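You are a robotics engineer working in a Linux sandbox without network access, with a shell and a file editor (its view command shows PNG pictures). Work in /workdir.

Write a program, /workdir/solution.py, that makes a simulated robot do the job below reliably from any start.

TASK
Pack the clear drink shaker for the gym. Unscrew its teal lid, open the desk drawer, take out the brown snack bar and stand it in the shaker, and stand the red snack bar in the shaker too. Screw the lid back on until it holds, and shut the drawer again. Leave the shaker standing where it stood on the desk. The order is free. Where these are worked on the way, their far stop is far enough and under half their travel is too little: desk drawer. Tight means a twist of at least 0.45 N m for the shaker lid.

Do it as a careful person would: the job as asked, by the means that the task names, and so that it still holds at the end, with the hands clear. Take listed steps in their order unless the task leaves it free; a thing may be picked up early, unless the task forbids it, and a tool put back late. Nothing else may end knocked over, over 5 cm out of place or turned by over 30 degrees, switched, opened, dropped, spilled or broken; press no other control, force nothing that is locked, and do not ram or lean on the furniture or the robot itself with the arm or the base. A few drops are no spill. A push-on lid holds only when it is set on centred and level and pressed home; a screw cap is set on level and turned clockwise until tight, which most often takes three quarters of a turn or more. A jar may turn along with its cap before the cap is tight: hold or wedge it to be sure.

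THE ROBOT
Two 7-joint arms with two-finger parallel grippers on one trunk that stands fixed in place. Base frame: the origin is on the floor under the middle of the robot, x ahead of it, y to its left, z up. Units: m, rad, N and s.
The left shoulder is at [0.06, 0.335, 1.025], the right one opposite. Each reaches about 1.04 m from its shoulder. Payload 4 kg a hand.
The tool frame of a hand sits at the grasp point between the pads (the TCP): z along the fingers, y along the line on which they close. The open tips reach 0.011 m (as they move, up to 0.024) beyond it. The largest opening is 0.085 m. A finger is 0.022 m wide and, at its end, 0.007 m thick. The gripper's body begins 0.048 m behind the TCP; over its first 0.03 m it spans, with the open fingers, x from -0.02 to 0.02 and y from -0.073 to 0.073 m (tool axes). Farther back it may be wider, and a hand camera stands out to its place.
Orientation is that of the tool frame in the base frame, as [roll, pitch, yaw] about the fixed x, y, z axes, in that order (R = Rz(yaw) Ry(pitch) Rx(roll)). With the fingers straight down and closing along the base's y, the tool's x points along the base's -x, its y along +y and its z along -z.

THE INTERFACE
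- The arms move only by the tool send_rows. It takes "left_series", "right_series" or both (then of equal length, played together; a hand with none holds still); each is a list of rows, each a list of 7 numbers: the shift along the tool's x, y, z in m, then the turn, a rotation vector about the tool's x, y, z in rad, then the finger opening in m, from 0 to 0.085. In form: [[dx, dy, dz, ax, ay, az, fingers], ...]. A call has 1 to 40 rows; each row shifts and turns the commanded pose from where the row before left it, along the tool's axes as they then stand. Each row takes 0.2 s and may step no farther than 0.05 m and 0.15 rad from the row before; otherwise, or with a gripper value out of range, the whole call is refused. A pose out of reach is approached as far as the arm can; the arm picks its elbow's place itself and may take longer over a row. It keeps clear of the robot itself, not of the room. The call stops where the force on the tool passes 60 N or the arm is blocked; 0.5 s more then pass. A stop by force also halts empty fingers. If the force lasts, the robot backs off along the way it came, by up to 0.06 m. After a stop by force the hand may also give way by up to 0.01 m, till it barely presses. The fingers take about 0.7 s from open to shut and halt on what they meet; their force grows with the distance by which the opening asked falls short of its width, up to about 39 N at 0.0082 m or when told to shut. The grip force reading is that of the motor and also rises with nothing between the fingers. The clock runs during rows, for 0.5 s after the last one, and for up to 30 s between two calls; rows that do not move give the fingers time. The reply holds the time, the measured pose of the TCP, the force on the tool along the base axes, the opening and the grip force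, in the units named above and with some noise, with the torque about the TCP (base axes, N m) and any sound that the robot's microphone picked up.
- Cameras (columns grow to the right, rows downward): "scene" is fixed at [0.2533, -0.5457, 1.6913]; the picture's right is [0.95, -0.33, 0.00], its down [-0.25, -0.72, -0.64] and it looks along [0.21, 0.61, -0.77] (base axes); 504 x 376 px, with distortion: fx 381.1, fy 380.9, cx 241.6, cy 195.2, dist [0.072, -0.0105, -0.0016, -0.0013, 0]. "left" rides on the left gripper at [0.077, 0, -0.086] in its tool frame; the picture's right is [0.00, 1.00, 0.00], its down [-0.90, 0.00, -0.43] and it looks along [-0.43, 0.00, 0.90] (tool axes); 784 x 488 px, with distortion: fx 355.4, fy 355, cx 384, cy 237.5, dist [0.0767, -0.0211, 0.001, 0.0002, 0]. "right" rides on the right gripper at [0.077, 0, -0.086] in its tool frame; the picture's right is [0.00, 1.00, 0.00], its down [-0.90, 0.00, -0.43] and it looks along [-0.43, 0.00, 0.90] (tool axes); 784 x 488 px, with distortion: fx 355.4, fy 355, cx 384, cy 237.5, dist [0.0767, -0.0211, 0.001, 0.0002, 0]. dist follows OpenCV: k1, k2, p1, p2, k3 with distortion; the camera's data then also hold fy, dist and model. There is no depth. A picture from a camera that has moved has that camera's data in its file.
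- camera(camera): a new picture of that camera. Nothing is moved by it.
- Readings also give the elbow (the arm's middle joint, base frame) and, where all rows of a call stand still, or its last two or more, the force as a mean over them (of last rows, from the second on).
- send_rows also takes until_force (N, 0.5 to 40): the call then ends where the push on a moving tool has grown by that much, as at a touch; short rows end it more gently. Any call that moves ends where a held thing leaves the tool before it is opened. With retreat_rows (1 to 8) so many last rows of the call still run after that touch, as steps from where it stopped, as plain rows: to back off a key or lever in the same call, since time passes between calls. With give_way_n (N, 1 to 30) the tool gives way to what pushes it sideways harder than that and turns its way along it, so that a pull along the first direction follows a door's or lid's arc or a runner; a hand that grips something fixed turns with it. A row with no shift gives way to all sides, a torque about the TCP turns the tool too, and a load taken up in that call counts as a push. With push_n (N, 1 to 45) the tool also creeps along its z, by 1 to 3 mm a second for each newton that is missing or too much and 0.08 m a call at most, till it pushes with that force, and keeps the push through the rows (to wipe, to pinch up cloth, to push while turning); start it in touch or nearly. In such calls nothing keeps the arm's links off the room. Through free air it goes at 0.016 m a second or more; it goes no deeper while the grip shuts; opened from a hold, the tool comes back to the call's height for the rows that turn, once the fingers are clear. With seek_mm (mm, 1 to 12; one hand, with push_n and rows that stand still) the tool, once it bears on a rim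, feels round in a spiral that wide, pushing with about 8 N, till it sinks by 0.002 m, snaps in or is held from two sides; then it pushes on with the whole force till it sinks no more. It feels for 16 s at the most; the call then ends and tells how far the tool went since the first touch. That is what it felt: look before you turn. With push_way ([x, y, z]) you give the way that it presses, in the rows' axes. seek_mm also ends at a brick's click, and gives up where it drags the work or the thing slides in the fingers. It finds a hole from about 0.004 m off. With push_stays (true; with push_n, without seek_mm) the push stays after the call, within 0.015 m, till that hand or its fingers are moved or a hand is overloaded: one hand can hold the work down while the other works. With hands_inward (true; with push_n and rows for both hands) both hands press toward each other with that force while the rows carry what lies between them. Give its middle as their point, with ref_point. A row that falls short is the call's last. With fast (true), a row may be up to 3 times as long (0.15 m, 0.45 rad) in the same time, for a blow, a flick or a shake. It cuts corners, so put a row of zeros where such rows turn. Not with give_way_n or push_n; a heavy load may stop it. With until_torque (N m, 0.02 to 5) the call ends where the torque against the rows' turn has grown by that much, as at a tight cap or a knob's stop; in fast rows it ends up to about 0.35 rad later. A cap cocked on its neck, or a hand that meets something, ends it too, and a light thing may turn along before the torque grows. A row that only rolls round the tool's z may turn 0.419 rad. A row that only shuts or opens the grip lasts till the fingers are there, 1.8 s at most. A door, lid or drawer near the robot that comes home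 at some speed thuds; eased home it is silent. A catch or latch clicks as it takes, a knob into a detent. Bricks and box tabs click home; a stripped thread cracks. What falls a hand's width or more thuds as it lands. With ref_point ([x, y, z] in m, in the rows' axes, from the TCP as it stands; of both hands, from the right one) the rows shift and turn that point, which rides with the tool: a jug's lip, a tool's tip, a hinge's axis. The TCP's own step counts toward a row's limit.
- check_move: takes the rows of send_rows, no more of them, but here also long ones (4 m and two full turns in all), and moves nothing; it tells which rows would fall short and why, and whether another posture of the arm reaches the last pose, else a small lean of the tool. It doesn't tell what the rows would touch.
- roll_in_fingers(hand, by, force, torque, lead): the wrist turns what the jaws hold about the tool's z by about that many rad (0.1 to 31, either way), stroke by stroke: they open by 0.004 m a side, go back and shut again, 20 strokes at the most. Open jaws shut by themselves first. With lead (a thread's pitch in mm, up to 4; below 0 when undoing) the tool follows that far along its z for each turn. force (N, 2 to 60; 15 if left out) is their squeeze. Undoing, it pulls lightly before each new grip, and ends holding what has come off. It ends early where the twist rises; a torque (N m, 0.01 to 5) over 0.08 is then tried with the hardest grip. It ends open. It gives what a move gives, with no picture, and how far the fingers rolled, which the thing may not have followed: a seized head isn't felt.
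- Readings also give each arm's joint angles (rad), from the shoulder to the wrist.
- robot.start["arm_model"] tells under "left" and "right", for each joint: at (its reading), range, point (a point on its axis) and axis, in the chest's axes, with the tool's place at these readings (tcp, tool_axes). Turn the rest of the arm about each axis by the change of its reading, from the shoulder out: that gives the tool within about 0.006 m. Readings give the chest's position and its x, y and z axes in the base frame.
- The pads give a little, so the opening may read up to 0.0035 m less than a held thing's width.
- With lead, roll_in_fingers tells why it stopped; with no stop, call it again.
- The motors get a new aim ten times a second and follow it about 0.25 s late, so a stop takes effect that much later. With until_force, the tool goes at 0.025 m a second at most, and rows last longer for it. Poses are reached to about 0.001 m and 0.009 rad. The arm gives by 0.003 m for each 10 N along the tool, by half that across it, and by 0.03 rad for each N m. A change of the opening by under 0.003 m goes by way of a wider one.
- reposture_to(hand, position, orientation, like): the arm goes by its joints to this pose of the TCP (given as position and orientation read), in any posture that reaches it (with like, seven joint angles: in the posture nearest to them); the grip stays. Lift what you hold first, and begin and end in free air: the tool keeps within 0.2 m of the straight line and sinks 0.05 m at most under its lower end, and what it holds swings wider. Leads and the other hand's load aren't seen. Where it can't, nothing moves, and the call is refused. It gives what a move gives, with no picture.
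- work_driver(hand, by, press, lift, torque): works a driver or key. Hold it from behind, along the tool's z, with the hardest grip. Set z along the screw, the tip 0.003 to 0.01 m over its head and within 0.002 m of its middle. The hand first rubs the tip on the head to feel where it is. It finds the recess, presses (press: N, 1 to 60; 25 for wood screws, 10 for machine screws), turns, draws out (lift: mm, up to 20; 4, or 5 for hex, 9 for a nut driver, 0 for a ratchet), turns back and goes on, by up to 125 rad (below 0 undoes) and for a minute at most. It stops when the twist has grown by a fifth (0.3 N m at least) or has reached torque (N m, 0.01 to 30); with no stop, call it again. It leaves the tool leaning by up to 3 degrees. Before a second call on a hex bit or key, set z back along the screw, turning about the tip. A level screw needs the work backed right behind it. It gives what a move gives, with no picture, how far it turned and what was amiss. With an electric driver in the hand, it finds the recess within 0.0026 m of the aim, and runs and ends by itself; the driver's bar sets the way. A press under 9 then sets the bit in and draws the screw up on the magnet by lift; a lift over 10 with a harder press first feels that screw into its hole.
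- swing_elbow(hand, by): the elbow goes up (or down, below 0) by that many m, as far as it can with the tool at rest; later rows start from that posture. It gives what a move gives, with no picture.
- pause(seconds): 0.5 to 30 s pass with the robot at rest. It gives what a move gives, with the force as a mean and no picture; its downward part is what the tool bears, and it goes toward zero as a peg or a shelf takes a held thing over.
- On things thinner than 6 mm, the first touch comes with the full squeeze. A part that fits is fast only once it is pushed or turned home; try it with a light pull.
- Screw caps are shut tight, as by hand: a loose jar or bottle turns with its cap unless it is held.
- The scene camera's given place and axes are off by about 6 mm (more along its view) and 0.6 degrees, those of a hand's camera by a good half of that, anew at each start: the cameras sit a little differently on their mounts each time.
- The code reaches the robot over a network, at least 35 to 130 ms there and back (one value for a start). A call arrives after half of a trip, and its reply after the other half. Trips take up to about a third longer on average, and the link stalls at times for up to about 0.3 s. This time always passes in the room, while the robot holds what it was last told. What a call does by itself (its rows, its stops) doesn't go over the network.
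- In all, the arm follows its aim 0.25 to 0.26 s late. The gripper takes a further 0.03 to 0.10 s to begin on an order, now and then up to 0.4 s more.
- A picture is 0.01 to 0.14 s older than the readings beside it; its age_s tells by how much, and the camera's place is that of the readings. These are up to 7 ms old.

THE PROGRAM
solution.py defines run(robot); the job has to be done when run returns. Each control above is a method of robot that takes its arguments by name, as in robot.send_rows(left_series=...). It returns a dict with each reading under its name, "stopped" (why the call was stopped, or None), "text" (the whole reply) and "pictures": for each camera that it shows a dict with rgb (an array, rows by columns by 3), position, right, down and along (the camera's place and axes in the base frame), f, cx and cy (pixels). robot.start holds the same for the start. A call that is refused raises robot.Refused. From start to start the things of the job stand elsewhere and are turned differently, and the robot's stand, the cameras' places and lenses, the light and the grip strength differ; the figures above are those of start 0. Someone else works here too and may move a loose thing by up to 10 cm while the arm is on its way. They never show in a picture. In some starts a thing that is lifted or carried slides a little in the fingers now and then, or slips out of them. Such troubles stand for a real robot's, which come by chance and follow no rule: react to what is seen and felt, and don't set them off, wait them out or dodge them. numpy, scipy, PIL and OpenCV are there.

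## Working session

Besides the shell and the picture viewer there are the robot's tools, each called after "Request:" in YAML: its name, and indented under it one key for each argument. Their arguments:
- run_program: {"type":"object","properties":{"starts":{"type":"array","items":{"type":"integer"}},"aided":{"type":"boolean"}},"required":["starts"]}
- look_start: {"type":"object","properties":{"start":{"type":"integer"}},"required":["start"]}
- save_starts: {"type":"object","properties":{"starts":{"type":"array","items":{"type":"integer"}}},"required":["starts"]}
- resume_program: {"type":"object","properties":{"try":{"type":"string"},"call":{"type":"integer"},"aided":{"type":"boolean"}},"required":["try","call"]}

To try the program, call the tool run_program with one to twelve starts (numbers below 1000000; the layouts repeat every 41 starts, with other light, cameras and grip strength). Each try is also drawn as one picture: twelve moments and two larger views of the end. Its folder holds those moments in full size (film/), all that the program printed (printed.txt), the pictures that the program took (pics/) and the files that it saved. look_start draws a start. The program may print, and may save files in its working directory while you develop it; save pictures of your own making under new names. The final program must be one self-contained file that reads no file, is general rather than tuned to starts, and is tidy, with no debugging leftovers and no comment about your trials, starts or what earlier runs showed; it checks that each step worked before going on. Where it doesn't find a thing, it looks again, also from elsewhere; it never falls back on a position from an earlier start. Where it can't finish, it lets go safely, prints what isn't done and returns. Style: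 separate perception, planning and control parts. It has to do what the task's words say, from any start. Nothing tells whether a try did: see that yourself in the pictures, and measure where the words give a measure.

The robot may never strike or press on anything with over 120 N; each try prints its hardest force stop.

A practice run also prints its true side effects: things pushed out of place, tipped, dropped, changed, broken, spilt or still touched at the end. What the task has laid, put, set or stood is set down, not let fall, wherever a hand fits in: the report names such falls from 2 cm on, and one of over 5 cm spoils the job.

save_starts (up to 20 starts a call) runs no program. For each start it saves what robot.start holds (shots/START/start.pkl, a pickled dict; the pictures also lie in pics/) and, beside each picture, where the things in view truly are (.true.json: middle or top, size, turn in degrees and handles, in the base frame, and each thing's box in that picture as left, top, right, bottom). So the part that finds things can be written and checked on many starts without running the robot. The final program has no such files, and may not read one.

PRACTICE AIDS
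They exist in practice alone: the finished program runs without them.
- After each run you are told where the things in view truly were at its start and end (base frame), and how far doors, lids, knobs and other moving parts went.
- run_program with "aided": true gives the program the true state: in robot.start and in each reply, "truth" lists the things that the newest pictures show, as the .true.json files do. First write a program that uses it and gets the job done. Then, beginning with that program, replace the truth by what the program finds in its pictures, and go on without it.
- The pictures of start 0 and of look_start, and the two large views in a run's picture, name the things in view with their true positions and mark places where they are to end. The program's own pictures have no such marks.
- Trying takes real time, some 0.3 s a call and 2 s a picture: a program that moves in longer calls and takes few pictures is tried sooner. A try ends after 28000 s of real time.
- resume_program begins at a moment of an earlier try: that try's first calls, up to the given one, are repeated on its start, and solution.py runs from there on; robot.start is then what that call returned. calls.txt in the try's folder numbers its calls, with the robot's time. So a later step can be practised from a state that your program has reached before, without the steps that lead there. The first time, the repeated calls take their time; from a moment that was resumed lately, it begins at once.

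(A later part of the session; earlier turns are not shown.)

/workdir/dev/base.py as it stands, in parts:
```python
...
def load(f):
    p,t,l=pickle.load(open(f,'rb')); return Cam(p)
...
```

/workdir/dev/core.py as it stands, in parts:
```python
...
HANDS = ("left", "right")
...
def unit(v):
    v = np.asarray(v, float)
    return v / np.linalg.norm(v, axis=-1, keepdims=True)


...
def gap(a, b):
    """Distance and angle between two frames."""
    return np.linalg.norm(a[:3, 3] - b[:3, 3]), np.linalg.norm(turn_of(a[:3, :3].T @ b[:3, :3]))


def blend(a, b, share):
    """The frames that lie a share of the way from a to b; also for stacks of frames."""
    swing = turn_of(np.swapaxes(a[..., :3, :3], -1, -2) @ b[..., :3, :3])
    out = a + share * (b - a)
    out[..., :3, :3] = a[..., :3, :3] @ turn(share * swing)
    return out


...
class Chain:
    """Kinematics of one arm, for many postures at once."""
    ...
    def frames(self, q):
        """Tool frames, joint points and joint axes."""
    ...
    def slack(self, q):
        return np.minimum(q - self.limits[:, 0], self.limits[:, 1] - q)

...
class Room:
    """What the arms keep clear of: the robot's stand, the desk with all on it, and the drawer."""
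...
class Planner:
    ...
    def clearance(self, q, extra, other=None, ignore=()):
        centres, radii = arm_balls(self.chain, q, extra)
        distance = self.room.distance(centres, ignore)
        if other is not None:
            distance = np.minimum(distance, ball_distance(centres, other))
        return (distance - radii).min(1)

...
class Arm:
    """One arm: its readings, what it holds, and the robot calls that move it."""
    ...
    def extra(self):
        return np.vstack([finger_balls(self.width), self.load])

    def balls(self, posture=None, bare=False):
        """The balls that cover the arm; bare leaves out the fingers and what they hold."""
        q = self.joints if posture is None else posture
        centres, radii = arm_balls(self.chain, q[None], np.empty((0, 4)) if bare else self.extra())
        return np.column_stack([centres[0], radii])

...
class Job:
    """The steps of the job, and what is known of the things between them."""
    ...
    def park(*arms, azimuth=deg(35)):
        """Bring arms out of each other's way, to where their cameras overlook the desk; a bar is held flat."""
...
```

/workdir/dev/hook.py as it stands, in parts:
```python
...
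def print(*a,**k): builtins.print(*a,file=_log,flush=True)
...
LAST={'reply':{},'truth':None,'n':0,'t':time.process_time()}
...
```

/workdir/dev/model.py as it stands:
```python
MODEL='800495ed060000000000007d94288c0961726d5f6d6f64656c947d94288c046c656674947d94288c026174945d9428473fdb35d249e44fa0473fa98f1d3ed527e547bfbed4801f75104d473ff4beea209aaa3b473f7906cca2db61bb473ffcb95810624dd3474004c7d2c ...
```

```bash
cd /workdir && cat runs/0*/log.txt 2>/dev/null | grep -E '!! from' | sort | uniq | wc -l; grep -h -E '!!' runs/02[46]*/log.txt | cut -c1-260 | uniq | awk '!s[substr($0,1,110)]++' | head -50
```

```text
47
   !! from left [-0.52  0.2   0.19  1.43  1.68 -0.38  1.57] to [-0.31  0.41  0.02  1.11  1.09  0.35  1.58] other 0.336 room 0.066 z [1.39 1.43 1.39] xy [0.76 0.67]
534 !! put_lid_on/present reposture_to was refused: it found no way there; nothing moved | 
   !! from left [ 0.32  0.63  1.37  1.14  1.98 -0.39  0.06] to [-0.11  0.62 -0.15  0.8   0.5   1.09  1.58] other 0.243 room 0.057 z [1.4 1.4 1.2] xy [0.79 0.47]
536 !! put_lid_on/present reposture_to was refused: it found no way there; nothing moved | 
   !! from left [ 0.33  0.83  1.14  0.82  1.62 -0.52 -0.27] to [0.25 0.81 0.77 0.8  1.08 0.19 0.38] other 0.200 room 0.054 z [1.33 1.39 1.38] xy [0.94 0.48]
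539 !! put_lid_on/present reposture_to was refused: it found no way there; nothing moved | 
   !! from left [ 0.39  1.05  1.65  0.8   1.77 -0.29 -1.04] to [0.16 0.78 0.38 0.78 0.54 0.91 1.05] other 0.144 room 0.054 z [1.38 1.38 1.18] xy [0.85 0.51]
541 !! put_lid_on/present reposture_to was refused: it found no way there; nothing moved | 
   !! from left [ 0.42  1.13  1.79  0.8   2.12 -1.06 -1.47] to [ 0.08  0.76 -0.    0.76  0.    1.63  1.71] other 0.084 room 0.054 z [1.17 1.32 1.04] xy [0.66 0.28]
543 !! put_lid_on/present reposture_to was refused: it found no way there; nothing moved | 
   !! from right [-0.49  0.26 -0.18  1.4  -1.16  0.65 -1.36] to [-0.25  0.5  -0.45  1.25 -1.76 -0.2  -1.03] other 0.301 room 0.062 z [1.32 1.35 1.29] xy [ 0.86 -0.32]
388 !! put_lid_on/present reposture_to was refused: it found no way there; nothing moved | 
   !! from right [ 0.18  0.46  0.27  1.26 -1.05  0.1  -2.02] to [ 0.01  0.73 -0.71  1.1  -2.36 -1.04 -0.71] other 0.062 room 0.055 z [1.3  1.23 1.04] xy [ 0.74 -0.14]
390 !! put_lid_on/present reposture_to was refused: it found no way there; nothing moved | 
   !! from right [-0.52  0.27 -0.2   1.39 -1.16  0.66 -1.35] to [-0.27  0.5  -0.47  1.25 -1.76 -0.19 -1.03] other 0.302 room 0.062 z [1.32 1.35 1.29] xy [ 0.86 -0.33]
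526 !! put_lid_on/present reposture_to was refused: it found no way there; nothing moved | 
   !! from right [ 0.16  0.46  0.28  1.25 -1.06  0.13 -2.03] to [ 0.    0.72 -0.71  1.11 -2.36 -1.03 -0.71] other 0.060 room 0.055 z [1.3  1.23 1.04] xy [ 0.74 -0.14]
528 !! put_lid_on/present reposture_to was refused: it found no way there; nothing moved | 
199 !! lift_bar/withdraw the brown bar left the right hand | 
   !! from left [-0.62  0.25 -0.22  1.43 -1.17  0.68 -1.33] to [-0.45  0.46 -0.5   1.33 -1.79 -0.15 -0.97] other 0.266 room 0.064 z [1.31 1.34 1.28] xy [0.83 0.43]
311 !! put_lid_on/present reposture_to was refused: it found no way there; nothing moved | 
   !! from left [-0.09  0.41  0.09  1.35 -1.14  0.09 -1.82] to [-0.28  0.67 -0.76  1.23 -2.4  -0.96 -0.61] other 0.067 room 0.056 z [1.28 1.21 1.04] xy [0.74 0.28]
313 !! put_lid_on/present reposture_to was refused: it found no way there; nothing moved | 
   !! from right [ 0.25  0.93  0.02  1.07  0.92  0.23 -0.93] to [ 0.18  0.81 -0.    1.3   1.53 -0.39 -1.04] other 0.550 room 0.053 z [0.98 1.01 1.01] xy [ 0.85 -0.06]
138 !! hand_over/meet reposture_to was refused: it found no way there; nothing moved | 
   !! from right [-0.38  0.36 -0.35  1.32 -1.28  0.35 -1.34] to [-0.16  0.55 -0.52  1.2  -1.81 -0.37 -1.09] other 0.253 room 0.060 z [1.35 1.34 1.26] xy [ 0.86 -0.27]
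290 !! put_lid_on/present reposture_to was refused: it found no way there; nothing moved | 
   !! from right [ 0.54  0.56  0.75  1.24 -1.01  0.25 -2.42] to [ 0.04  0.73 -0.7   1.08 -2.3  -1.09 -0.85] other 0.066 room 0.055 z [1.27 1.21 1.04] xy [ 0.74 -0.14]
292 !! put_lid_on/present reposture_to was refused: it found no way there; nothing moved | 
   !! from right [ 0.98 -0.28  1.47  1.57 -0.22  1.36 -1.99] to [ 0.67  0.32  1.05  1.45 -0.56  0.98 -2.25] other 0.502 room 0.070 z [1.18 1.21 1.15] xy [ 0.65 -0.35]
308 !! let_go/put_down reposture_to was refused: it found no way there; nothing moved | 
   !! from right [ 2.31 -0.33  2.14  1.45  0.35  0.91 -2.9 ] to [ 0.36  0.92  0.63  1.33 -0.91  0.61 -2.51] other 0.415 room 0.054 z [1.15 1.28 0.85] xy [ 0.79 -0.3 ]
310 !! let_go/put_down reposture_to was refused: it found no way there; nothing moved | 
   !! from right [ 2.31 -0.33  2.14  1.45  0.35  0.91 -2.9 ] to [ 1.66  0.09  1.64  1.41 -0.07  0.81 -2.77] other 0.527 room 0.071 z [1.15 1.26 1.31] xy [ 0.63 -0.26]
311 !! let_go/put_down reposture_to was refused: it found no way there; nothing moved | 
   !! from right [ 2.13  0.    1.99  1.42  0.14  0.8  -2.91] to [ 1.01  0.5   1.13  1.37 -0.49  0.71 -2.64] other 0.411 room 0.061 z [1.31 1.31 1.17] xy [ 0.72 -0.19]
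313 !! let_go/put_down reposture_to was refused: it found no way there; nothing moved | 
   !! from right [-0.35  0.37 -0.25  1.4  -1.36  0.38 -1.34] to [-0.15  0.55 -0.48  1.23 -1.82 -0.36 -1.1 ] other 0.240 room 0.060 z [1.29 1.29 1.24] xy [ 0.86 -0.28]
364 !! put_lid_on/present reposture_to was refused: it found no way there; nothing moved | 
   !! from right [ 0.53  0.57  0.76  1.27 -1.06  0.26 -2.38] to [ 0.05  0.74 -0.7   1.07 -2.3  -1.11 -0.85] other 0.066 room 0.055 z [1.24 1.2  1.04] xy [ 0.74 -0.14]
366 !! put_lid_on/present reposture_to was refused: it found no way there; nothing moved | 
   !! from right [-0.39  0.34 -0.26  1.41 -1.28  0.44 -1.35] to [-0.17  0.54 -0.49  1.24 -1.79 -0.34 -1.1 ] other 0.250 room 0.060 z [1.29 1.3  1.25] xy [ 0.86 -0.28]
413 !! put_lid_on/present reposture_to was refused: it found no way there; nothing moved | 
   !! from right [ 0.48  0.53  0.65  1.27 -0.96  0.2  -2.4 ] to [ 0.05  0.74 -0.7   1.07 -2.31 -1.11 -0.85] other 0.066 room 0.055 z [1.25 1.21 1.04] xy [ 0.74 -0.14]
415 !! put_lid_on/present reposture_to was refused: it found no way there; nothing moved | 
   !! from right [-0.39  0.3  -0.29  1.36 -1.35  0.32 -1.23] to [-0.17  0.52 -0.49  1.22 -1.82 -0.38 -1.05] other 0.266 room 0.061 z [1.37 1.35 1.27] xy [ 0.86 -0.29]
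461 !! put_lid_on/present reposture_to was refused: it found no way there; nothing moved | 
   !! from right [ 0.57  0.55  0.83  1.25 -1.    0.26 -2.4 ] to [ 0.05  0.74 -0.7   1.09 -2.3  -1.09 -0.86] other 0.064 room 0.055 z [1.27 1.21 1.04] xy [ 0.74 -0.14]
463 !! put_lid_on/present reposture_to was refused: it found no way there; nothing moved | 
   !! from right [ 0.99 -0.28  1.48  1.56 -0.22  1.36 -1.99] to [ 0.67  0.32  1.05  1.45 -0.57  0.98 -2.25] other 0.502 room 0.070 z [1.18 1.21 1.16] xy [ 0.65 -0.35]
```

```bash
cd /workdir && head -20 runs/026_start33/calls.txt | cut -c1-300; ls runs/026_start33 | grep -v '^v' ; python -c "
import pickle
s=pickle.load(open('shots/0/start.pkl','rb'))
import numpy as np
np.set_printoptions(precision=3,suppress=True)
for h in ('left','right'):
    m=s['arm_model'][h]; print(h,np.array(m['range']).T)
print(s['text'][:1500])
"
```

```text
1 5.1 s reposture_to
2 8.3 s reposture_to
3 11.4 s reposture_to
4 14.6 s reposture_to
5 17.9 s reposture_to
6 21.0 s reposture_to
7 24.2 s reposture_to
8 27.4 s reposture_to
9 30.5 s reposture_to
10 33.7 s reposture_to
11 33.7 s camera
12 33.9 s camera
13 37.6 s camera
14 37.8 s camera
15 39.4 s camera
16 39.6 s camera
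17 45.3 s send_rows
18 48.0 s reposture_to
19 50.5 s reposture_to
20 53.0 s reposture_to
calls.txt
film
film.png
log.txt
pics
printed.txt
solution.py
left [[-3.054 -2.199 -3.054  0.035 -3.054 -2.042 -3.054]
 [ 3.054  2.199  3.054  2.531  3.054  2.042  3.054]]
right [[-3.054 -2.199 -3.054  0.035 -3.054 -2.042 -3.054]
 [ 3.054  2.199  3.054  2.531  3.054  2.042  3.054]]
clock: 0.0
left_position: [0.4221, 0.1824, 1.139]
left_orientation: [-3.142, 0.0, -3.142]
left_force: [-0.4, 1.2, -1.0]
left_wrist_torque: [-0.04, -0.01, -0.01]
left_width: 0.085
left_gripper_force: 0.0
left_joint angles: [0.012, 0.216, -0.487, 1.342, 0.101, 1.607, 2.656]
left_elbow: [0.1474, 0.3351, 1.4353]
right_position: [0.3452, -0.1498, 1.1916]
right_orientation: [3.141, 0.0, 3.141]
right_force: [-0.6, 0.5, 0.1]
right_wrist_torque: [0.0, -0.02, -0.02]
right_width: 0.0851
right_gripper_force: 0.0
right_joint angles: [0.543, 0.066, -0.019, 1.323, 0.002, 1.752, 2.581]
right_elbow: [0.0879, -0.3204, 1.4439]
chest position: [0.0003, 0.0002, 1.0246]
chest axes: [[1.0, 0.0, 0.0], [0.0, 1.0, 0.0], [0.0, 0.0, 1.0]]
```

```bash
cd /workdir && cat > dev/x6.py <<'EOF'

def run(robot):
    job=Job(robot); LAST['job']=job
    job.park(*job.arms)
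    arm=job.arms[1]; rng=np.random.default_rng(int(1000*robot.start['left_position'][0])); out=[]
    centre=np.array([0.0,0.4,0,1.3,0,0.3,0]); 
    while len(out)<260:
        q0=arm.joints
        q=q0+rng.uniform(-1,1,7)*np.array([.6,.5,.8,.4,.9,.9,.9])+0.25*(centre-q0)
        if (arm.chain.slack(q[None])<0.15).any(): continue
        path=q0+np.linspace(0,1,12)[:,None]*(q-q0)
        if arm.planner.clearance(path,arm.extra(),arm.other.balls()).min()<0.04: continue
        T=arm.chain.frames(path)[0]
        if T[-1,2,2]>0.4: continue
        t=T[-1]; t0=time.time()
        try:
            r=robot.reposture_to(hand=arm.hand,position=t[:3,3].tolist(),like=q.tolist(),orientation=Rotation.from_matrix(t[:3,:3]).as_euler('xyz').tolist())
            arm.readings.update(r); ok=True; msg=r['stopped']
        except robot.Refused as e: ok=False; msg=str(e)
        out.append(dict(q0=q0,q=q,q1=arm.joints,ok=ok,msg=msg,T=T,dt=time.time()-t0,clock=arm.readings['clock']))
        pickle.dump(out,open('rep.pkl','wb'))
EOF
./build x6
```

```text
(no output)
```

Request:
run_program:
  starts: [0]
  aided: true

```text
start 0: the program ran to its end; ended at 818 s after 270 calls; force stops 0; side effects: desk lamp tipped; desk lamp on the floor; desk lamp cord on the floor; desk lamp was pushed out of place; desk lamp cord was pushed out of place; desk lamp was dropped, not set down; picture: runs/027_start0/film.png
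truly, at the start (base frame, m): drink shaker middle [0.837, 0.203, 0.864], turned 36.0 degrees; desk drawer middle [0.795, 0.059, 0.661], slid to 0.0 (shut 0.0, open 0.3); snack bar middle [0.667, 0.094, 0.79], turned 70.0 degrees
truly, at the end (base frame, m): drink shaker middle [0.837, 0.203, 0.864], turned 36.0 degrees; desk drawer middle [0.795, 0.059, 0.661], slid to 0.0 (shut 0.0, open 0.3); snack bar middle [0.667, 0.094, 0.79], turned 70.0 degrees
truly, parts that move: desk drawer slides from 0 (shut) to 300 (open) mm: 0 at the start, 0 to 0 on the way, 0 at the end; desk lamp switch slides from 0 (shut) to 4 (open) mm: -0 at the start, -0 to -0 on the way, -0 at the end; laptop lid turns from 0 (shut) to 125 (open) degrees: -0 at the start, -0 to -0 on the way, -0 at the end
```

```bash
cd /workdir && python -c "
import pickle,numpy as np
np.set_printoptions(precision=2,suppress=True,linewidth=200)
o=pickle.load(open('runs/027_start0/rep.pkl','rb'))
print(len(o),sum(not r['ok'] for r in o),set(r['msg'] for r in o))
def f(r):
    T=r['T']; return dict(s2=r['q0'][1]*r['q'][1]<0,s6=r['q0'][5]*r['q'][5]<0,up0=T[0,2,2],upm=T[:,2,2].max(),up1=T[-1,2,2],dev=np.abs(r['q1']-r['q']).max(),sink=min(T[0,2,3],T[-1,2,3])-T[:,2,3].min())
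for r in o:
    if not r['ok']: d=f(r); print(r['q0'],r['q'],int(d['s2']),int(d['s6']),np.array([d['up0'],d['upm'],d['up1'],d['sink']]))
g=[f(r) for r in o if r['ok']]
print('ok s2',sum(d['s2'] for d in g),'s6',sum(d['s6'] for d in g),'up1 max',np.sort([d['up1'] for d in g])[-10:],'dev',np.sort([d['dev'] for d in g])[-20:])
" | cut -c1-170 | head -70
```

```text
260 7 {None, 'it found no way there; nothing moved'}
[-0.27  0.59 -1.18  0.83 -0.27  0.85 -0.57] [-0.17  0.87 -1.38  0.94 -0.99 -0.15 -0.19] 0 1 [-0.19  0.3   0.22  0.  ]
[ 0.76 -0.01  0.22  1.18 -0.4   1.07  0.76] [ 1.02  0.34 -0.13  0.98 -1.07  0.29 -0.05] 1 0 [-0.56  0.11  0.11  0.  ]
[-0.63  0.45  0.93  1.09  1.37  1.78  0.02] [-0.91  0.61  1.17  1.25  1.43  1.89  0.23] 0 0 [0.12 0.37 0.37 0.  ]
[-0.19  0.04 -0.95  1.39  1.25 -0.68  0.37] [-0.73  0.31 -0.06  1.29  1.22  0.04  0.83] 0 1 [ 0.34  0.34 -0.04  0.  ]
[-0.26  0.28  0.64  0.63  0.42  0.89  0.12] [-0.2   0.45  0.16  0.79  0.05  0.04  0.92] 0 0 [-0.07  0.29  0.29  0.  ]
[-0.28  0.47 -0.17  1.02  1.02  0.36  0.54] [-0.67  0.44 -0.37  1.48  0.65 -0.53  1.18] 0 1 [-0.12  0.16  0.16  0.01]
[-0.24  0.3   0.51  1.03  0.29  0.82  0.6 ] [-0.05  0.79  0.22  0.75  0.24 -0.09  1.32] 0 1 [-0.45  0.12  0.12  0.  ]
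ok s2 71 s6 56 up1 max [0.34 0.34 0.34 0.35 0.37 0.37 0.38 0.38 0.38 0.39] dev [0.1  0.11 0.11 0.11 0.12 0.12 0.14 0.14 0.14 0.16 0.16 0.17 0.17 0.17 0.2  0.2  0.21 0.42 
```

```bash
cd /workdir/dev && cat > e20.py <<'EOF'
import pickle,re,glob,numpy as np
from core import *
np.set_printoptions(precision=2,suppress=True,linewidth=200)
s=pickle.load(open('../shots/0/start.pkl','rb'))
C={h:Chain(s['arm_model'][h],np.array(s['chest position'])) for h in HANDS}
def feat(h,a,b):
    q=a+np.linspace(0,1,13)[:,None]*(b-a); T,P,_=C[h].frames(q); tip=T[:,:3,3]
    d=unit(tip[-1]-tip[0]); off=np.linalg.norm(np.cross(tip-tip[0],d),axis=1).max()
    return np.array([T[0,2,2],T[:,2,2].max(),T[-1,2,2],off,min(tip[0,2],tip[-1,2])-tip[:,2].min(),np.linalg.norm(tip[-1]-C[h].shoulder),tip[-1,2],P[-1,5,2],P[-1,3,2]])
seen=set()
for f in sorted(glob.glob('../runs/02[46]*/log.txt')):
    for l in open(f):
        m=re.search(r'!! from (\w+) \[(.*?)\] to \[(.*?)\]',l)
        if m:
            a,b=(np.array(x.split(),float) for x in m.groups()[1:]); k=tuple(b.round(1))
            if k in seen: continue
            seen.add(k); print(m[1][0],b,feat(m[1],a,b))
o=pickle.load(open('../runs/027_start0/rep.pkl','rb'))
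print()
F=np.array([feat('right',r['q0'],r['q']) for r in o]); ok=np.array([r['ok'] for r in o])
print(F[~ok]); print('ok range',F[ok].min(0),F[ok].max(0))
print(np.sort(F[ok][:,5])[-15:])
for lo in (-.4,-.2,0,.2): m=(F[:,2]>lo)&(F[:,2]<lo+.2); print(lo,m.sum(),(~ok[m]).sum())
EOF
python e20.py
```

```text
l [-0.31  0.41  0.02  1.11  1.09  0.35  1.58] [-0.11 -0.   -0.11  0.04  0.    0.86  1.39  1.43  1.41]
l [-0.11  0.62 -0.15  0.8   0.5   1.09  1.58] [-0.11  0.13 -0.73  0.08  0.    0.76  1.19  1.42  1.37]
l [0.25 0.81 0.77 0.8  1.08 0.19 0.38] [-0.15  0.14  0.11  0.04  0.    0.96  1.38  1.34  1.31]
l [0.16 0.78 0.38 0.78 0.54 0.91 1.05] [ 0.12  0.27 -0.52  0.09  0.    0.82  1.17  1.33  1.32]
l [ 0.08  0.76 -0.    0.76  0.    1.63  1.71] [-0.52  0.13 -1.    0.18  0.    0.6   1.04  1.35  1.33]
r [-0.25  0.5  -0.45  1.25 -1.76 -0.2  -1.03] [-0.28 -0.11 -0.21  0.05  0.    0.84  1.29  1.35  1.4 ]
r [ 0.01  0.73 -0.71  1.1  -2.36 -1.04 -0.71] [-0.19 -0.13 -0.87  0.05  0.    0.71  1.04  1.31  1.34]
r [-0.27  0.5  -0.47  1.25 -1.76 -0.19 -1.03] [-0.28 -0.1  -0.2   0.04  0.    0.84  1.29  1.36  1.4 ]
l [-0.45  0.46 -0.5   1.33 -1.79 -0.15 -0.97] [-0.29 -0.12 -0.23  0.04  0.    0.82  1.28  1.35  1.4 ]
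l [-0.28  0.67 -0.76  1.23 -2.4  -0.96 -0.61] [-0.23 -0.19 -0.87  0.05  0.    0.68  1.04  1.31  1.36]
r [ 0.18  0.81 -0.    1.3   1.53 -0.39 -1.04] [-0.53 -0.44 -0.46  0.03  0.    0.83  1.01  1.15  1.31]
r [-0.16  0.55 -0.52  1.2  -1.81 -0.37 -1.09] [-0.14 -0.09 -0.28  0.03  0.    0.84  1.26  1.35  1.38]
r [ 0.04  0.73 -0.7   1.08 -2.3  -1.09 -0.85] [-0.29 -0.15 -0.86  0.06  0.    0.71  1.05  1.31  1.34]
r [ 0.67  0.32  1.05  1.45 -0.56  0.98 -2.25] [-0.85 -0.82 -0.82  0.04  0.    0.6   1.15  1.41  1.42]
r [ 0.36  0.92  0.63  1.33 -0.91  0.61 -2.51] [-0.82 -0.59 -0.87  0.18  0.    0.75  0.85  1.12  1.28]
r [ 1.66  0.09  1.64  1.41 -0.07  0.81 -2.77] [-0.82 -0.6  -0.6   0.03  0.    0.64  1.31  1.49  1.44]
r [ 1.01  0.5   1.13  1.37 -0.49  0.71 -2.64] [-0.6  -0.55 -0.67  0.06  0.    0.69  1.17  1.38  1.39]
r [-0.17  0.54 -0.49  1.24 -1.79 -0.34 -1.1 ] [-0.24 -0.16 -0.29  0.04  0.    0.83  1.25  1.34  1.39]
r [-0.17  0.52 -0.49  1.22 -1.82 -0.38 -1.05] [-0.12 -0.09 -0.28  0.03  0.    0.84  1.27  1.36  1.39]
r [ 0.05  0.74 -0.7   1.09 -2.3  -1.09 -0.86] [-0.27 -0.15 -0.87  0.07  0.    0.7   1.04  1.3   1.34]
r [ 1.26  0.45  1.31  1.37 -0.37  0.71 -2.73] [-0.6  -0.53 -0.6   0.06  0.    0.69  1.24  1.42  1.4 ]

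[[-0.19  0.3   0.22  0.07  0.    0.94  1.46  1.39  1.3 ]
 [-0.56  0.11  0.11  0.02  0.    0.9   1.53  1.5   1.42]
 [ 0.12  0.37  0.37  0.01  0.    0.58  1.49  1.38  1.37]
 [ 0.34  0.34 -0.04  0.25  0.    0.84  1.4   1.42  1.43]
 [-0.07  0.29  0.29  0.04  0.    0.96  1.59  1.5   1.4 ]
 [-0.12  0.16  0.16  0.03  0.01  0.83  1.36  1.31  1.41]
 [-0.45  0.12  0.12  0.06  0.    0.98  1.37  1.33  1.32]]
ok range [-1.   -0.91 -1.    0.    0.    0.18  1.07  1.1   1.21] [0.38 0.58 0.39 0.21 0.04 0.98 1.85 1.73 1.45]
[0.92 0.92 0.92 0.92 0.92 0.93 0.94 0.95 0.95 0.96 0.96 0.96 0.96 0.97 0.98]
-0.4 43 0
-0.2 43 1
0 50 3
0.2 48 3
```

```bash
cd /workdir && sed -n 284,315p runs/026_start33/calls.txt | tr '\n' ';'; echo; grep -nE '^(28[0-9]|29[0-9]|30[0-9]) ' runs/026_start33/log.txt | cut -c1-170; cat dev/x5.py | head -40
```

```text
284 680.4 s send_rows;285 682.4 s send_rows;286 689.6 s send_rows;287 692.0 s reposture_to;288 694.9 s reposture_to;289 697.7 s send_rows;290 701.0 s reposture_to;291 704.3 s reposture_to;292 705.1 s send_rows;293 705.1 s camera;294 712.8 s send_rows;295 714.9 s send_rows;296 716.6 s send_rows;297 716.6 s camera;298 720.0 s send_rows;299 721.2 s send_rows;300 723.4 s send_rows;301 725.0 s send_rows;302 728.2 s reposture_to;303 731.5 s reposture_to;304 734.8 s reposture_to;305 739.4 s send_rows;306 742.4 s send_rows;307 745.8 s reposture_to;308 748.2 s reposture_to;309 748.3 s camera;310 752.1 s reposture_to;311 755.5 s reposture_to;312 755.5 s camera;313 758.6 s reposture_to;314 760.9 s reposture_to;315 760.9 s camera;
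100:281   see find_shaker take_shaker/close_in (0.8 -0.0 0.0) [0.99 0.82 0.  ] 
101:284   see shaker_in_fingers take_shaker/grip_shaker (0.5 -0.4 0.5) [1.   0.71] False
102:285 l take_shaker/grip_shaker (985.9 242.9 855.7) F [ 1.2 -0.3  0.4] Mz 0.02 w 79.0 
103:286    held l shaker (-0.1 -0.8 -0.5) tilt 0 take_shaker/grip_shaker F [ 0.7  0.7 -1. ] [ 0.8  0.  -0.9]
105:290 !! put_lid_on/present reposture_to was refused: it found no way there; nothing moved | 
107:292 !! put_lid_on/present reposture_to was refused: it found no way there; nothing moved | 
109:296   see shaker_in_fingers return_shaker/watch_shaker (1.4 -0.4 1.2) [1.   0.72] False
110:297    held l shaker (-4.8 0.4 -0.1) tilt 2 let_go/return_shaker F [-0.3 -0.7 -1.1] [ 0.4 -0.3  0.1]
111:299 l let_go/return_shaker (986.6 243.0 860.3) F [ 1.3 -0.3 -0.1] Mz -0.02 w 79.0 row 6 (left): F
112:300   see shaker_in_fingers return_shaker/watch_shaker (0.3 0.5 0.2) [1.   0.73] False
113:301 l let_go/return_shaker (986.2 242.6 860.7) F [ 0.6 -0.6  0.4] Mz -0.01 w 79.0 row 3 (left): F
114:301    held l shaker (-0.6 0.6 -0.8) tilt 2 let_go/return_shaker F [ 0.6 -0.6  0.4] [ 0.3 -0.1  0. ]
116:308 !! let_go/put_down reposture_to was refused: it found no way there; nothing moved | 
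def run(robot):
    st=dict(robot.start); old=pickle.loads(bytes.fromhex(MODEL))
    for k,v in old.items(): robot.start.setdefault(k,v)
    room=Room(); rd=dict(robot.start); A=[Arm(robot,h,rd,room) for h in HANDS]; A[0].other,A[1].other=A[::-1]
    H,W=A; W.opening=H.opening=0.0; Arm.call=_call
    def tr(n):
        r=robot.camera(camera='scene'); return next((t for t in r['truth'] if t['name']==n),None)
    s,l=tr('drink shaker'),tr('shaker lid'); print(s,l); print(W.tool)
    err=np.subtract(l['centre'],s['centre']); print('err',mm(err))
    above=shifted(W.tool,-err*[1,1,0]-0.02*UP)
    def still(**k):
        W.send([[0.0]*7]*5,**k); return [np.r_[a.read('force'),a.read('wrist_torque')] for a in (W,H)]
    for d in [(0,0),(1.5,0),(0,1.5),(2.5,0),(0,2.5),(-2.5,0),(0,-2.5),(4,0),(0,4),(-4,0),(0,-4),(5,5),(-5,5),(-5,-5)]:
        a=shifted(above,np.r_[d,0]/1000); W.glide(a); z=still()
        W.feel(shifted(a,-0.035*UP),step=0.003,until_force=2.5); z1=W.tool[2,3]
        p=still(push_n=4,push_way=(W.tool[:3,:3].T@-UP).tolist()); W.command=W.tool
        out=[]
        for arm,dd,sg in zip((W,H),(p[0]-z[0],p[1]-z[1]),(1,-1)):
            Fo=sg*dd[:3]; mid=np.r_[a[:2,3],.9+.093]; tq=sg*dd[3:]+np.cross(arm.tool[:3,3]-mid,Fo); out+=[Fo.round(1),mm((np.cross(UP,tq)/max(Fo[2],1))[:2])]
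        t=tr('drink shaker')
        print(d,'z %.1f %.1f'%(1000*z1,1000*W.tool[2,3]),*out,'tilt',t['tilt'],mm(np.subtract(t['centre'],s['centre'])))
        W.glide(a)
```

```bash
cd /workdir && cat > dev/x7.py <<'EOF'

def run(robot):
    old=pickle.loads(bytes.fromhex(MODEL))
    for k,v in old.items(): robot.start.setdefault(k,v)
    room=Room(); rd=dict(robot.start); A=[Arm(robot,h,rd,room) for h in HANDS]; A[0].other,A[1].other=A[::-1]
    W=A[1]; q0=W.joints; print('q0',q0.round(2),W.width)
    goal=np.array([0.67,0.32,1.05,1.45,-0.56,0.98,-2.25]) if q0[0]>.5 else np.array([-0.16,0.55,-0.52,1.2,-1.81,-0.37,-1.09])
    def go(q,like=True,lq=None):
        t=W.chain.frames(q[None])[0][0]; t0=time.time()
        try:
            r=robot.reposture_to(hand='right',position=t[:3,3].tolist(),orientation=Rotation.from_matrix(t[:3,:3]).as_euler('xyz').tolist(),**({'like':(q if lq is None else lq).tolist()} if like else {}))
            rd.update(r); return 'ok %s clock %.1f'%(np.round(W.joints-q,2),r['clock'])
        except robot.Refused as e: return 'REFUSED'
    for sh in (1.0,.25,.5,.75,.9,1.0,1.1,1.3):
        m=go(q0+sh*(goal-q0)); print(sh,m)
        if m!='REFUSED': print('   back',go(q0))
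    m=go(goal,False); print('nolike',m)
    if m!='REFUSED': print('   back',go(q0))
    m=go(goal,True,q0); print('like q0',m)
    if m!='REFUSED': print('   back',go(q0))
    print('half',go((q0+goal)/2)); print('rest',go(goal)); print('back',go(q0))
    rd.update(robot.send_rows(right_series=[[0,0,0,0,0,0,.085]]*2))
    print('empty',go(goal))
EOF
cat dev/model.py | cut -c1-100; ./build model x7
```

```text
MODEL='800495ed060000000000007d94288c0961726d5f6d6f64656c947d94288c046c656674947d94288c026174945d942
```

Request:
resume_program:
  try: "026_start33"
  call: 304

```text
start 33: the program ran to its end; ended at 766 s after 20 calls; force stops 0; side effects: snack bar on the floor; shaker/cap on the floor; snack bar was dropped, not set down; picture: runs/028_start33/film.png
truly, at the start (base frame, m): drink shaker middle [0.986, 0.243, 0.864], turned -141.0 degrees; desk drawer middle [0.895, 0.059, 0.661], slid to 0.0 (shut 0.0, open 0.3); snack bar middle [0.922, -0.11, 0.79], turned 158.0 degrees
truly, at the end (base frame, m): drink shaker middle [0.983, 0.243, 0.864], turned -140.0 degrees; desk drawer middle [0.595, 0.059, 0.661], slid to 0.3 (shut 0.0, open 0.3); snack bar middle [0.495, -0.074, 0.656], turned -80.0 degrees; snack bar middle [0.39, -0.401, 0.01], turned 108.0 degrees
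truly, parts that move: desk drawer slides from 0 (shut) to 300 (open) mm: 0 at the start, 0 to 300 on the way, 300 at the end; laptop lid turns from 0 (shut) to 125 (open) degrees: -0 at the start, -0 to -0 on the way, -0 at the end
```

```bash
cd /workdir && cat runs/028_start33/log.txt
```

```text
q0 [ 0.98 -0.29  1.48  1.56 -0.22  1.36 -1.99] 0.075
1.0 REFUSED
0.25 ok [-0.03  0.01 -0.02  0.   -0.02 -0.    0.02] clock 736.4
   back ok [ 0.    0.02  0.03 -0.   -0.03  0.01  0.03] clock 737.5
0.5 ok [ 0. -0.  0.  0.  0. -0. -0.] clock 739.0
   back ok [-0.01  0.02  0.02  0.   -0.03  0.01  0.03] clock 740.5
0.75 ok [-0.02 -0.01 -0.03 -0.    0.02 -0.01 -0.02] clock 742.5
   back ok [-0.    0.02  0.03  0.   -0.03  0.01  0.03] clock 744.4
0.9 ok [-0.01 -0.   -0.01  0.    0.   -0.   -0.  ] clock 747.5
   back ok [-0.01  0.02  0.02  0.   -0.03  0.01  0.03] clock 750.5
1.0 REFUSED
1.1 REFUSED
1.3 REFUSED
nolike ok [ 0.12  0.09  0.26  0.   -0.18  0.09  0.13] clock 753.9
   back ok [-0.01  0.02  0.02  0.   -0.03  0.01  0.03] clock 756.3
like q0 REFUSED
half ok [-0.03 -0.   -0.03  0.    0.   -0.   -0.  ] clock 757.9
rest ok [-0.02 -0.01 -0.02  0.    0.01 -0.01 -0.01] clock 759.4
back ok [-0.01  0.02  0.02 -0.   -0.03  0.01  0.03] clock 763.0
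empty ok [-0.02 -0.   -0.02 -0.    0.01 -0.   -0.01] clock 766.4
```

Request:
resume_program:
  try: "026_start33"
  call: 288

```text
start 33: the program ran to its end; ended at 719 s after 18 calls; force stops 0; side effects: snack bar on the floor; shaker was pushed out of place; shaker is still touched; shaker/cap was dropped, not set down; snack bar was dropped, not set down; picture: runs/029_start33/film.png
truly, at the start (base frame, m): drink shaker middle [0.986, 0.243, 0.864], turned -141.0 degrees; desk drawer middle [0.895, 0.059, 0.661], slid to 0.0 (shut 0.0, open 0.3); snack bar middle [0.922, -0.11, 0.79], turned 158.0 degrees
truly, at the end (base frame, m): drink shaker middle [0.74, -0.141, 0.905], turned -174.0 degrees; desk drawer middle [0.595, 0.059, 0.661], slid to 0.3 (shut 0.0, open 0.3); snack bar middle [0.495, -0.074, 0.656], turned -80.0 degrees; snack bar middle [0.39, -0.401, 0.01], turned 108.0 degrees; pen middle [0.69, -0.08, 0.651], turned 10.0 degrees; shaker lid middle [1.039, -0.244, 0.79], turned -163.0 degrees; notebook middle [0.6, 0.2, 0.652], turned 90.0 degrees; desk lamp middle [1.124, -0.425, 1.116], turned 0.0 degrees
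truly, parts that move: desk drawer slides from 0 (shut) to 300 (open) mm: 0 at the start, 0 to 300 on the way, 300 at the end; laptop lid turns from 0 (shut) to 125 (open) degrees: -0 at the start, -0 to -0 on the way, -0 at the end
```

```bash
cd /workdir && cat runs/029_start33/log.txt; sed -n 1,75p runs/026_start33/log.txt | cut -c1-180
```

```text
q0 [-0.36  0.36 -0.33  1.32 -1.3   0.36 -1.33] 0.0754
1.0 REFUSED
0.25 ok [-0.02  0.   -0.03  0.01 -0.03 -0.01  0.04] clock 696.7
   back ok [-0.01  0.   -0.01  0.   -0.   -0.    0.  ] clock 698.0
0.5 ok [ 0.    0.    0.01 -0.    0.06  0.   -0.06] clock 699.8
   back ok [ 0.    0.    0.    0.   -0.01  0.    0.01] clock 701.6
0.75 REFUSED
0.9 REFUSED
1.0 REFUSED
1.1 REFUSED
1.3 REFUSED
nolike ok [ 0.58 -0.03  1.04  0.03  1.23  0.55 -1.67] clock 707.8
   back ok [ 0.01 -0.    0.02 -0.   -0.    0.01 -0.  ] clock 713.7
like q0 REFUSED
half ok [-0.01  0.01 -0.02 -0.    0.05 -0.01 -0.04] clock 715.6
rest ok [-0.01  0.   -0.02 -0.    0.01 -0.01 -0.  ] clock 717.5
back REFUSED
empty ok [-0.01  0.   -0.02 -0.    0.01 -0.01 -0.  ] clock 719.5
== survey call 0 t 0.0
12   see find_desk survey (892.0 57.0 0.0) 0.99 
14   see find_shaker locate_shaker/search_desk (-4.9 1.4 0.0) [0.83 0.87 0.  ] 
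16   see find_bar survey/locate_bar (6.4 3.8 0.5) 1 deg [1.76 1.71] 
== open_drawer call 16 t 33.7
24 r open_drawer/slide_drawer (704.8 -187.5 665.1) F [-1.1 -0.2  0.6] Mz 0.01 w 34.2 row 12 (right): F
26 r open_drawer/slide_drawer (699.3 -187.0 666.4) F [ 1.5 -0.1  1.8] Mz 0.15 w 11.7 
41 l open_drawer/slide_drawer (620.9 257.2 725.7) F [2.5 1.3 0.7] Mz 0.08 w 25.9 
43 l open_drawer/slide_drawer (446.7 257.1 725.5) F [ 1.1 -0.5  0.1] Mz -0.12 w 25.9 row 16 (left): F
== uncap call 45 t 105.1
51   see find_shaker take_shaker/close_in (2.9 0.2 0.0) [0.98 0.94 0.  ] 
53   see find_shaker take_shaker/close_in (0.3 0.3 0.0) [1.   0.84 0.  ] 
56   see shaker_in_fingers take_shaker/grip_shaker (1.1 0.0 0.5) [1.   0.78] True
57 l take_shaker/grip_shaker (984.8 242.5 856.9) F [-0.5 -0.6  2.4] Mz 0.06 w 78.9 
58    held l shaker (0.1 0.0 -0.5) tilt 0 take_shaker/grip_shaker F [ 0.   0.5 -0.9] [ 0.5 -0.2 -0.2]
60    SLID l shaker (-5.9 -0.5 -0.8) tilt 0 uncap/present F [ 0.  -0.1 -0.6] [ 0.1 -0.4 -0.3]
63   see shaker_in_fingers present/watch_shaker (1.0 -0.2 1.1) [1.   0.76] True
64    held l shaker (-1.1 -0.1 -0.9) tilt 0 uncap/unscrew F [-0.6  0.7 -1.1] [1.3 0.1 0.6]
66 r unscrew/grip_lid (578.8 -140.9 991.6) F [ 1.1 -0.4 -0.3] Mz -0.01 w 74.9 
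71 r unscrew/grip_lid (578.9 -141.1 993.4) F [ 0.8 -0.4  1. ] Mz -0.02 w 75.1 
74 r uncap/unscrew (578.4 -141.3 993.3) F [ 1.3 -1.2  2. ] Mz -0.04 w 74.4 row 6 (right): F
82 r lift_lid/grip_lid (578.9 -143.2 995.5) F [-0.7  0.   0.3] Mz -0.02 w 75.8 
83    held r lid (-0.1 -0.5 -0.2) tilt 0 uncap/lift_lid F [-1.   0.3  0.1] [-0.3  0.5 -1.4]
89   see shaker_in_fingers return_shaker/watch_shaker (0.7 -0.3 0.7) [1.   0.76] False
90    held l shaker (-42.1 0.2 -5.4) tilt 0 let_go/return_shaker F [ 0.3  0.6 -0.5] [ 0.5 -0.2  0.6]
91 l let_go/return_shaker (966.5 242.8 903.7) F [-0.7 -0.5  1.5] Mz -0.00 w 79.8 row 4 (left): F
92 l let_go/return_shaker (967.2 242.8 903.7) F [-0.8  0.   1.8] Mz -0.01 w 79.8 row 3 (left): F
93   see shaker_in_fingers return_shaker/watch_shaker (6.3 -0.3 7.2) ERR [0.87 0.3 ] False
94 l let_go/return_shaker (968.2 243.4 903.8) F [0.2 0.6 0.6] Mz -0.02 w 79.8 row 3 (left): F
94    held l shaker (-7.6 -0.2 -6.0) tilt 0 let_go/return_shaker F [0.2 0.6 0.6] [-0.1  0.5 -0.7]
95   see shaker_in_fingers return_shaker/watch_shaker (7.1 -0.8 8.0) ERR [0.81 0.29] False
96 l let_go/return_shaker (967.3 243.2 903.8) F [-0.5  0.2  0.9] Mz -0.01 w 79.8 row 3 (left): F
96    held l shaker (-8.3 0.6 -6.7) tilt 0 let_go/return_shaker F [-0.5  0.2  0.9] [0.1 0.7 0.2]
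97   see shaker_in_fingers return_shaker/watch_shaker (6.8 -0.3 7.0) ERR [0.9 0.3] False
106 r let_go/put_down (792.2 -362.4 802.7) F [-0.3 -0.1  1.3] Mz -0.00 w 75.8 row 15 (right): F
== pack red bar call 110 t 265.9
112   see find_bar take_bar/locate_bar (7.9 3.8 0.5) 4 deg [1.77 1.73] 
117   see find_bar take_bar/close_in (0.5 0.1 0.5) 0 deg [3.21 1.89] 
118    MOVED snack bar (-4.0 -6.0 0.0) since 117 r send_rows take_bar/close_in hand at 0.09
119    MOVED snack bar (-6.0 -11.0 0.0) since 118 r camera take_bar/close_in hand at 0.09
119   see find_bar take_bar/close_in (3.3 13.0 0.5) -0 deg ERR [3.2 1.9] 
120    MOVED snack bar (-41.0 -69.0 0.0) since 119 r send_rows take_bar/close_in hand at 0.12
121   see find_bar take_bar/close_in (2.5 1.1 0.5) -2 deg [3.   1.76] 
129   see find_bar take_bar/close_in (0.9 0.8 0.5) -0 deg [3.19 2.05] 
131   see find_bar take_bar/close_in (1.3 0.9 0.5) 0 deg [3.19 2.  ] 
134 r pack/take_bar (844.8 -185.0 806.7) F [ 0.6 -0.5  1. ] Mz -0.02 w 33.2 
135    held r red bar (-0.7 0.6 0.0) tilt 0 take_bar/lift_bar F [-1.   0.6 -0.8] [ 0.3  0.5 -0.4]
   !! from right [ 0.25  0.93  0.02  1.07  0.92  0.23 -0.93] to [ 0.18  0.81 -0.    1.3   1.53 -0.39 -1.04] other 0.550 room 0.053 z [0.98 1.01 1.01] xy [ 0.85 -0.06]
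138 !! hand_over/meet reposture_to was refused: it found no way there; nothing moved | 
Trouble: reposture_to was refused: it found no way there; nothing moved.
141 r let_go/put_down (812.5 -131.1 806.5) F [-0.6 -0.1 -0.1] Mz -0.00 w 33.2 row 15 (right): F
148   see find_bar take_bar/locate_bar (-10.3 -0.4 0.5) 2 deg [2.36 1.64] 
153   see find_bar take_bar/close_in (0.5 0.3 0.5) -0 deg [3.25 2.14] 
155   see find_bar take_bar/close_in (0.2 -0.2 0.5) -0 deg [3.24 2.1 ] 
158 r pack/take_bar (811.4 -132.3 808.2) F [-0.5 -0.2  0.4] Mz 0.01 w 33.5 
159    held r red bar (-0.5 -0.8 0.3) tilt 0 take_bar/lift_bar F [-1.1  0.  -0.9] [ 0.4 -0.1  0.3]
169 l pack/hand_over (582.9 47.4 968.1) F [-1.   1.1  0. ] Mz -0.01 w 21.4 
172 l pack/hand_over (580.7 52.5 969.7) F [0.8 0.5 0.2] Mz -0.02 w 20.9 
175 l pack/hand_over (579.8 58.5 972.8) F [-0.7  3.3  0.5] Mz -0.19 w 3.2 
176    held l red bar (0.2 -1.4 0.1) tilt 20 pack/hand_over F [ 0.1 -0.5  0.3] [0.6 0.3 0. ]
188 r pack/hand_over (605.6 -54.1 950.1) F [-0.1 -0.2  0. ] Mz 0.03 w 20.0 
191 r pack/hand_over (605.5 -58.8 950.0) F [ 0.4  0.5 -0.2] Mz -0.01 w 19.8 
194 r pack/hand_over (606.8 -66.0 949.7) F [-0.3 -4.1 -0.1] Mz 0.01 w 2.7 
195    held r red bar (0.9 1.0 -0.4) tilt 0 pack/hand_over F [ 0.3  0.1 -0.8] [ 0.6 -0.8 -0.6]
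199    SLID r red bar (4.6 1.6 -0.1) tilt 56 pack F [-0.1 -0.1 -1.2] [0.4 0.2 0.2]
208   see find_shaker take_shaker/close_in (3.0 -0.0 0.0) [0.99 0.95 0.  ] 
210   see find_shaker take_shaker/close_in (1.1 -0.2 0.0) [0.99 0.82 0.  ] 
213   see shaker_in_fingers take_shaker/grip_shaker (0.6 -0.5 0.4) [1.   0.74] False
214 l take_shaker/grip_shaker (961.2 245.2 855.6) F [ 0.1  0.  -1. ] Mz 0.04 w 79.6 
215    held l shaker (0.1 0.2 -1.0) tilt 0 take_shaker/grip_shaker F [-0.2 -0.3 -1.7] [-0.2  0.  -1.5]
218   see shaker_in_fingers present/watch_shaker (1.6 -0.3 0.5) [1.   0.34] False
219    held l shaker (0.4 0.0 -1.5) tilt 58 pack F [ 0.   0.2 -1. ] [ 1.  -0.7  0. ]
220   see fin [ 0.77 -0.    0.07] (-0.1 -1.0 -0.7)
221    held r red bar (0.8 1.5 0.2) tilt 148 pack F [-0.7 -0.4  0.4] [-0.2  0.1 -0.6]
230   see shaker_in_fingers return_shaker/watch_shaker (1.1 -0.1 0.5) [1.   0.74] False
```

```bash
cd /workdir/dev && cat > e21.py <<'EOF'
import pickle,numpy as np
from core import *
np.set_printoptions(precision=3,suppress=True,linewidth=200)
s=pickle.load(open('../shots/0/start.pkl','rb'))
C=Chain(s['arm_model']['right'],np.array(s['chest position']))
for a,b,sh in (([0.98,-0.29,1.48,1.56,-0.22,1.36,-1.99],[0.67,0.32,1.05,1.45,-0.56,0.98,-2.25],(.75,.9,1,1.1)),([-0.36,0.36,-0.33,1.32,-1.3,0.36,-1.33],[-0.16,0.55,-0.52,1.2,-1.81,-0.37,-1.09],(.5,.75,1))):
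    a,b=np.array(a),np.array(b)
    for k in sh:
        q=a+np.linspace(0,1,41)[:,None]*k*(b-a); T=C.frames(q)[0]; g=T[:,2,:3]
        ang=lambda u,v:np.arccos(np.clip((u*v).sum(-1),-1,1))
        B=np.array([blend(T[0],T[-1],x) for x in np.linspace(0,1,41)])
        rot=np.array([gap(T[0],t)[1] for t in T]); rot1=np.array([gap(T[-1],t)[1] for t in T])
        print(k,'grav ends %.3f maxfromstart %.3f maxfromend %.3f'%(ang(g[0],g[-1]),ang(g,g[0]).max(),ang(g,g[-1]).max()),'dev %.3f'%ang(g,B[:,2,:3]).max(),'rot %.3f max %.3f %.3f'%(rot[-1],rot.max(),rot1.max()),'devrot %.3f'%max(gap(x,y)[1] for x,y in zip(T,B)),'z',T[[0,20,40],2,3],'zaxis',ang(T[:,:3,2],T[0,:3,2]).max().round(3))
EOF
python e21.py
```

```text
0.75 grav ends 0.205 maxfromstart 0.205 maxfromend 0.205 dev 0.032 rot 0.274 max 0.274 0.274 devrot 0.034 z [1.181 1.208 1.191] zaxis 0.27
0.9 grav ends 0.215 maxfromstart 0.215 maxfromend 0.215 dev 0.047 rot 0.300 max 0.300 0.300 devrot 0.049 z [1.181 1.208 1.171] zaxis 0.294
1 grav ends 0.215 maxfromstart 0.215 maxfromend 0.215 dev 0.058 rot 0.315 max 0.315 0.315 devrot 0.060 z [1.181 1.207 1.154] zaxis 0.305
1.1 grav ends 0.210 maxfromstart 0.215 maxfromend 0.210 dev 0.071 rot 0.328 max 0.328 0.328 devrot 0.073 z [1.181 1.206 1.134] zaxis 0.312
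0.5 grav ends 0.163 maxfromstart 0.163 maxfromend 0.163 dev 0.023 rot 0.257 max 0.257 0.257 devrot 0.023 z [1.349 1.352 1.339] zaxis 0.18
0.75 grav ends 0.242 maxfromstart 0.242 maxfromend 0.242 dev 0.052 rot 0.386 max 0.386 0.386 devrot 0.052 z [1.349 1.347 1.309] zaxis 0.262
1 grav ends 0.336 maxfromstart 0.336 maxfromend 0.336 dev 0.091 rot 0.518 max 0.518 0.518 devrot 0.092 z [1.349 1.339 1.265] zaxis 0.354
```

```bash
cd /workdir && sed -n 76,99p runs/026_start33/log.txt | cut -c1-200; ls runs/026_start33/v2[12]*.png; grep -c . runs/026_start33/log.txt
```

```text
231    held l shaker (-1.2 0.2 -1.1) tilt 1 pack/return_shaker F [ 0.4  0.3 -2.1] [ 0.6  1.  -1.1]
233 l pack/return_shaker (985.7 241.6 858.7) F [0.3 0.4 0.6] Mz 0.08 w 78.8 row 7 (left): F
== pack brown bar call 236 t 513.8
239   see find_bar take_bar/locate_bar (5.3 8.5 0.5) -9 deg [2.66 1.58] 
Trouble: no hand reaches the brown bar.
   cpu 11 s drawer_views/view_from
246   see find_bar take_bar/locate_bar (3.2 11.1 0.5) -1 deg [2.7  1.62] 
Trouble: no hand reaches the brown bar.
   cpu 10 s drawer_views/view_from
251   see find_bar take_bar/locate_bar (6.4 8.2 0.5) -9 deg [2.66 1.57] 
Trouble: no hand reaches the brown bar.
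   cpu 9 s drawer_views/view_from
256   see find_bar take_bar/locate_bar (5.3 8.5 0.5) -9 deg [2.66 1.52] 
Trouble: no hand reaches the brown bar.
   cpu 11 s drawer_views/view_from
261   see find_bar take_bar/locate_bar (2.9 11.3 0.5) -0 deg [2.71 1.63] 
Trouble: no hand reaches the brown bar.
== cap call 263 t 626.4
   cpu 14 s put_lid_on/take_lid
267   see find_lid take_lid/close_in (1.0 0.4 -3.0) [0.97 0.91] 
269   see find_lid take_lid/close_in (1.2 0.3 -3.0) [0.94 0.91] 
272 r take_lid/grip_lid (793.0 -362.2 801.6) F [0.5 0.2 0.4] Mz -0.02 w 74.8 
273    held r lid (1.0 0.0 -1.6) tilt 0 put_lid_on/take_lid F [-0.4 -0.2  0. ] [ 0.2  0.1 -0.4]
279   see find_shaker take_shaker/close_in (3.2 0.0 0.0) [0.99 0.92 0.  ] 
runs/026_start33/v210_left_take_shaker-close_in.png
runs/026_start33/v213_left_take_shaker-grip_shaker.png
runs/026_start33/v218_left_present-watch_shaker.png
runs/026_start33/v220_right_pack.png
255
```

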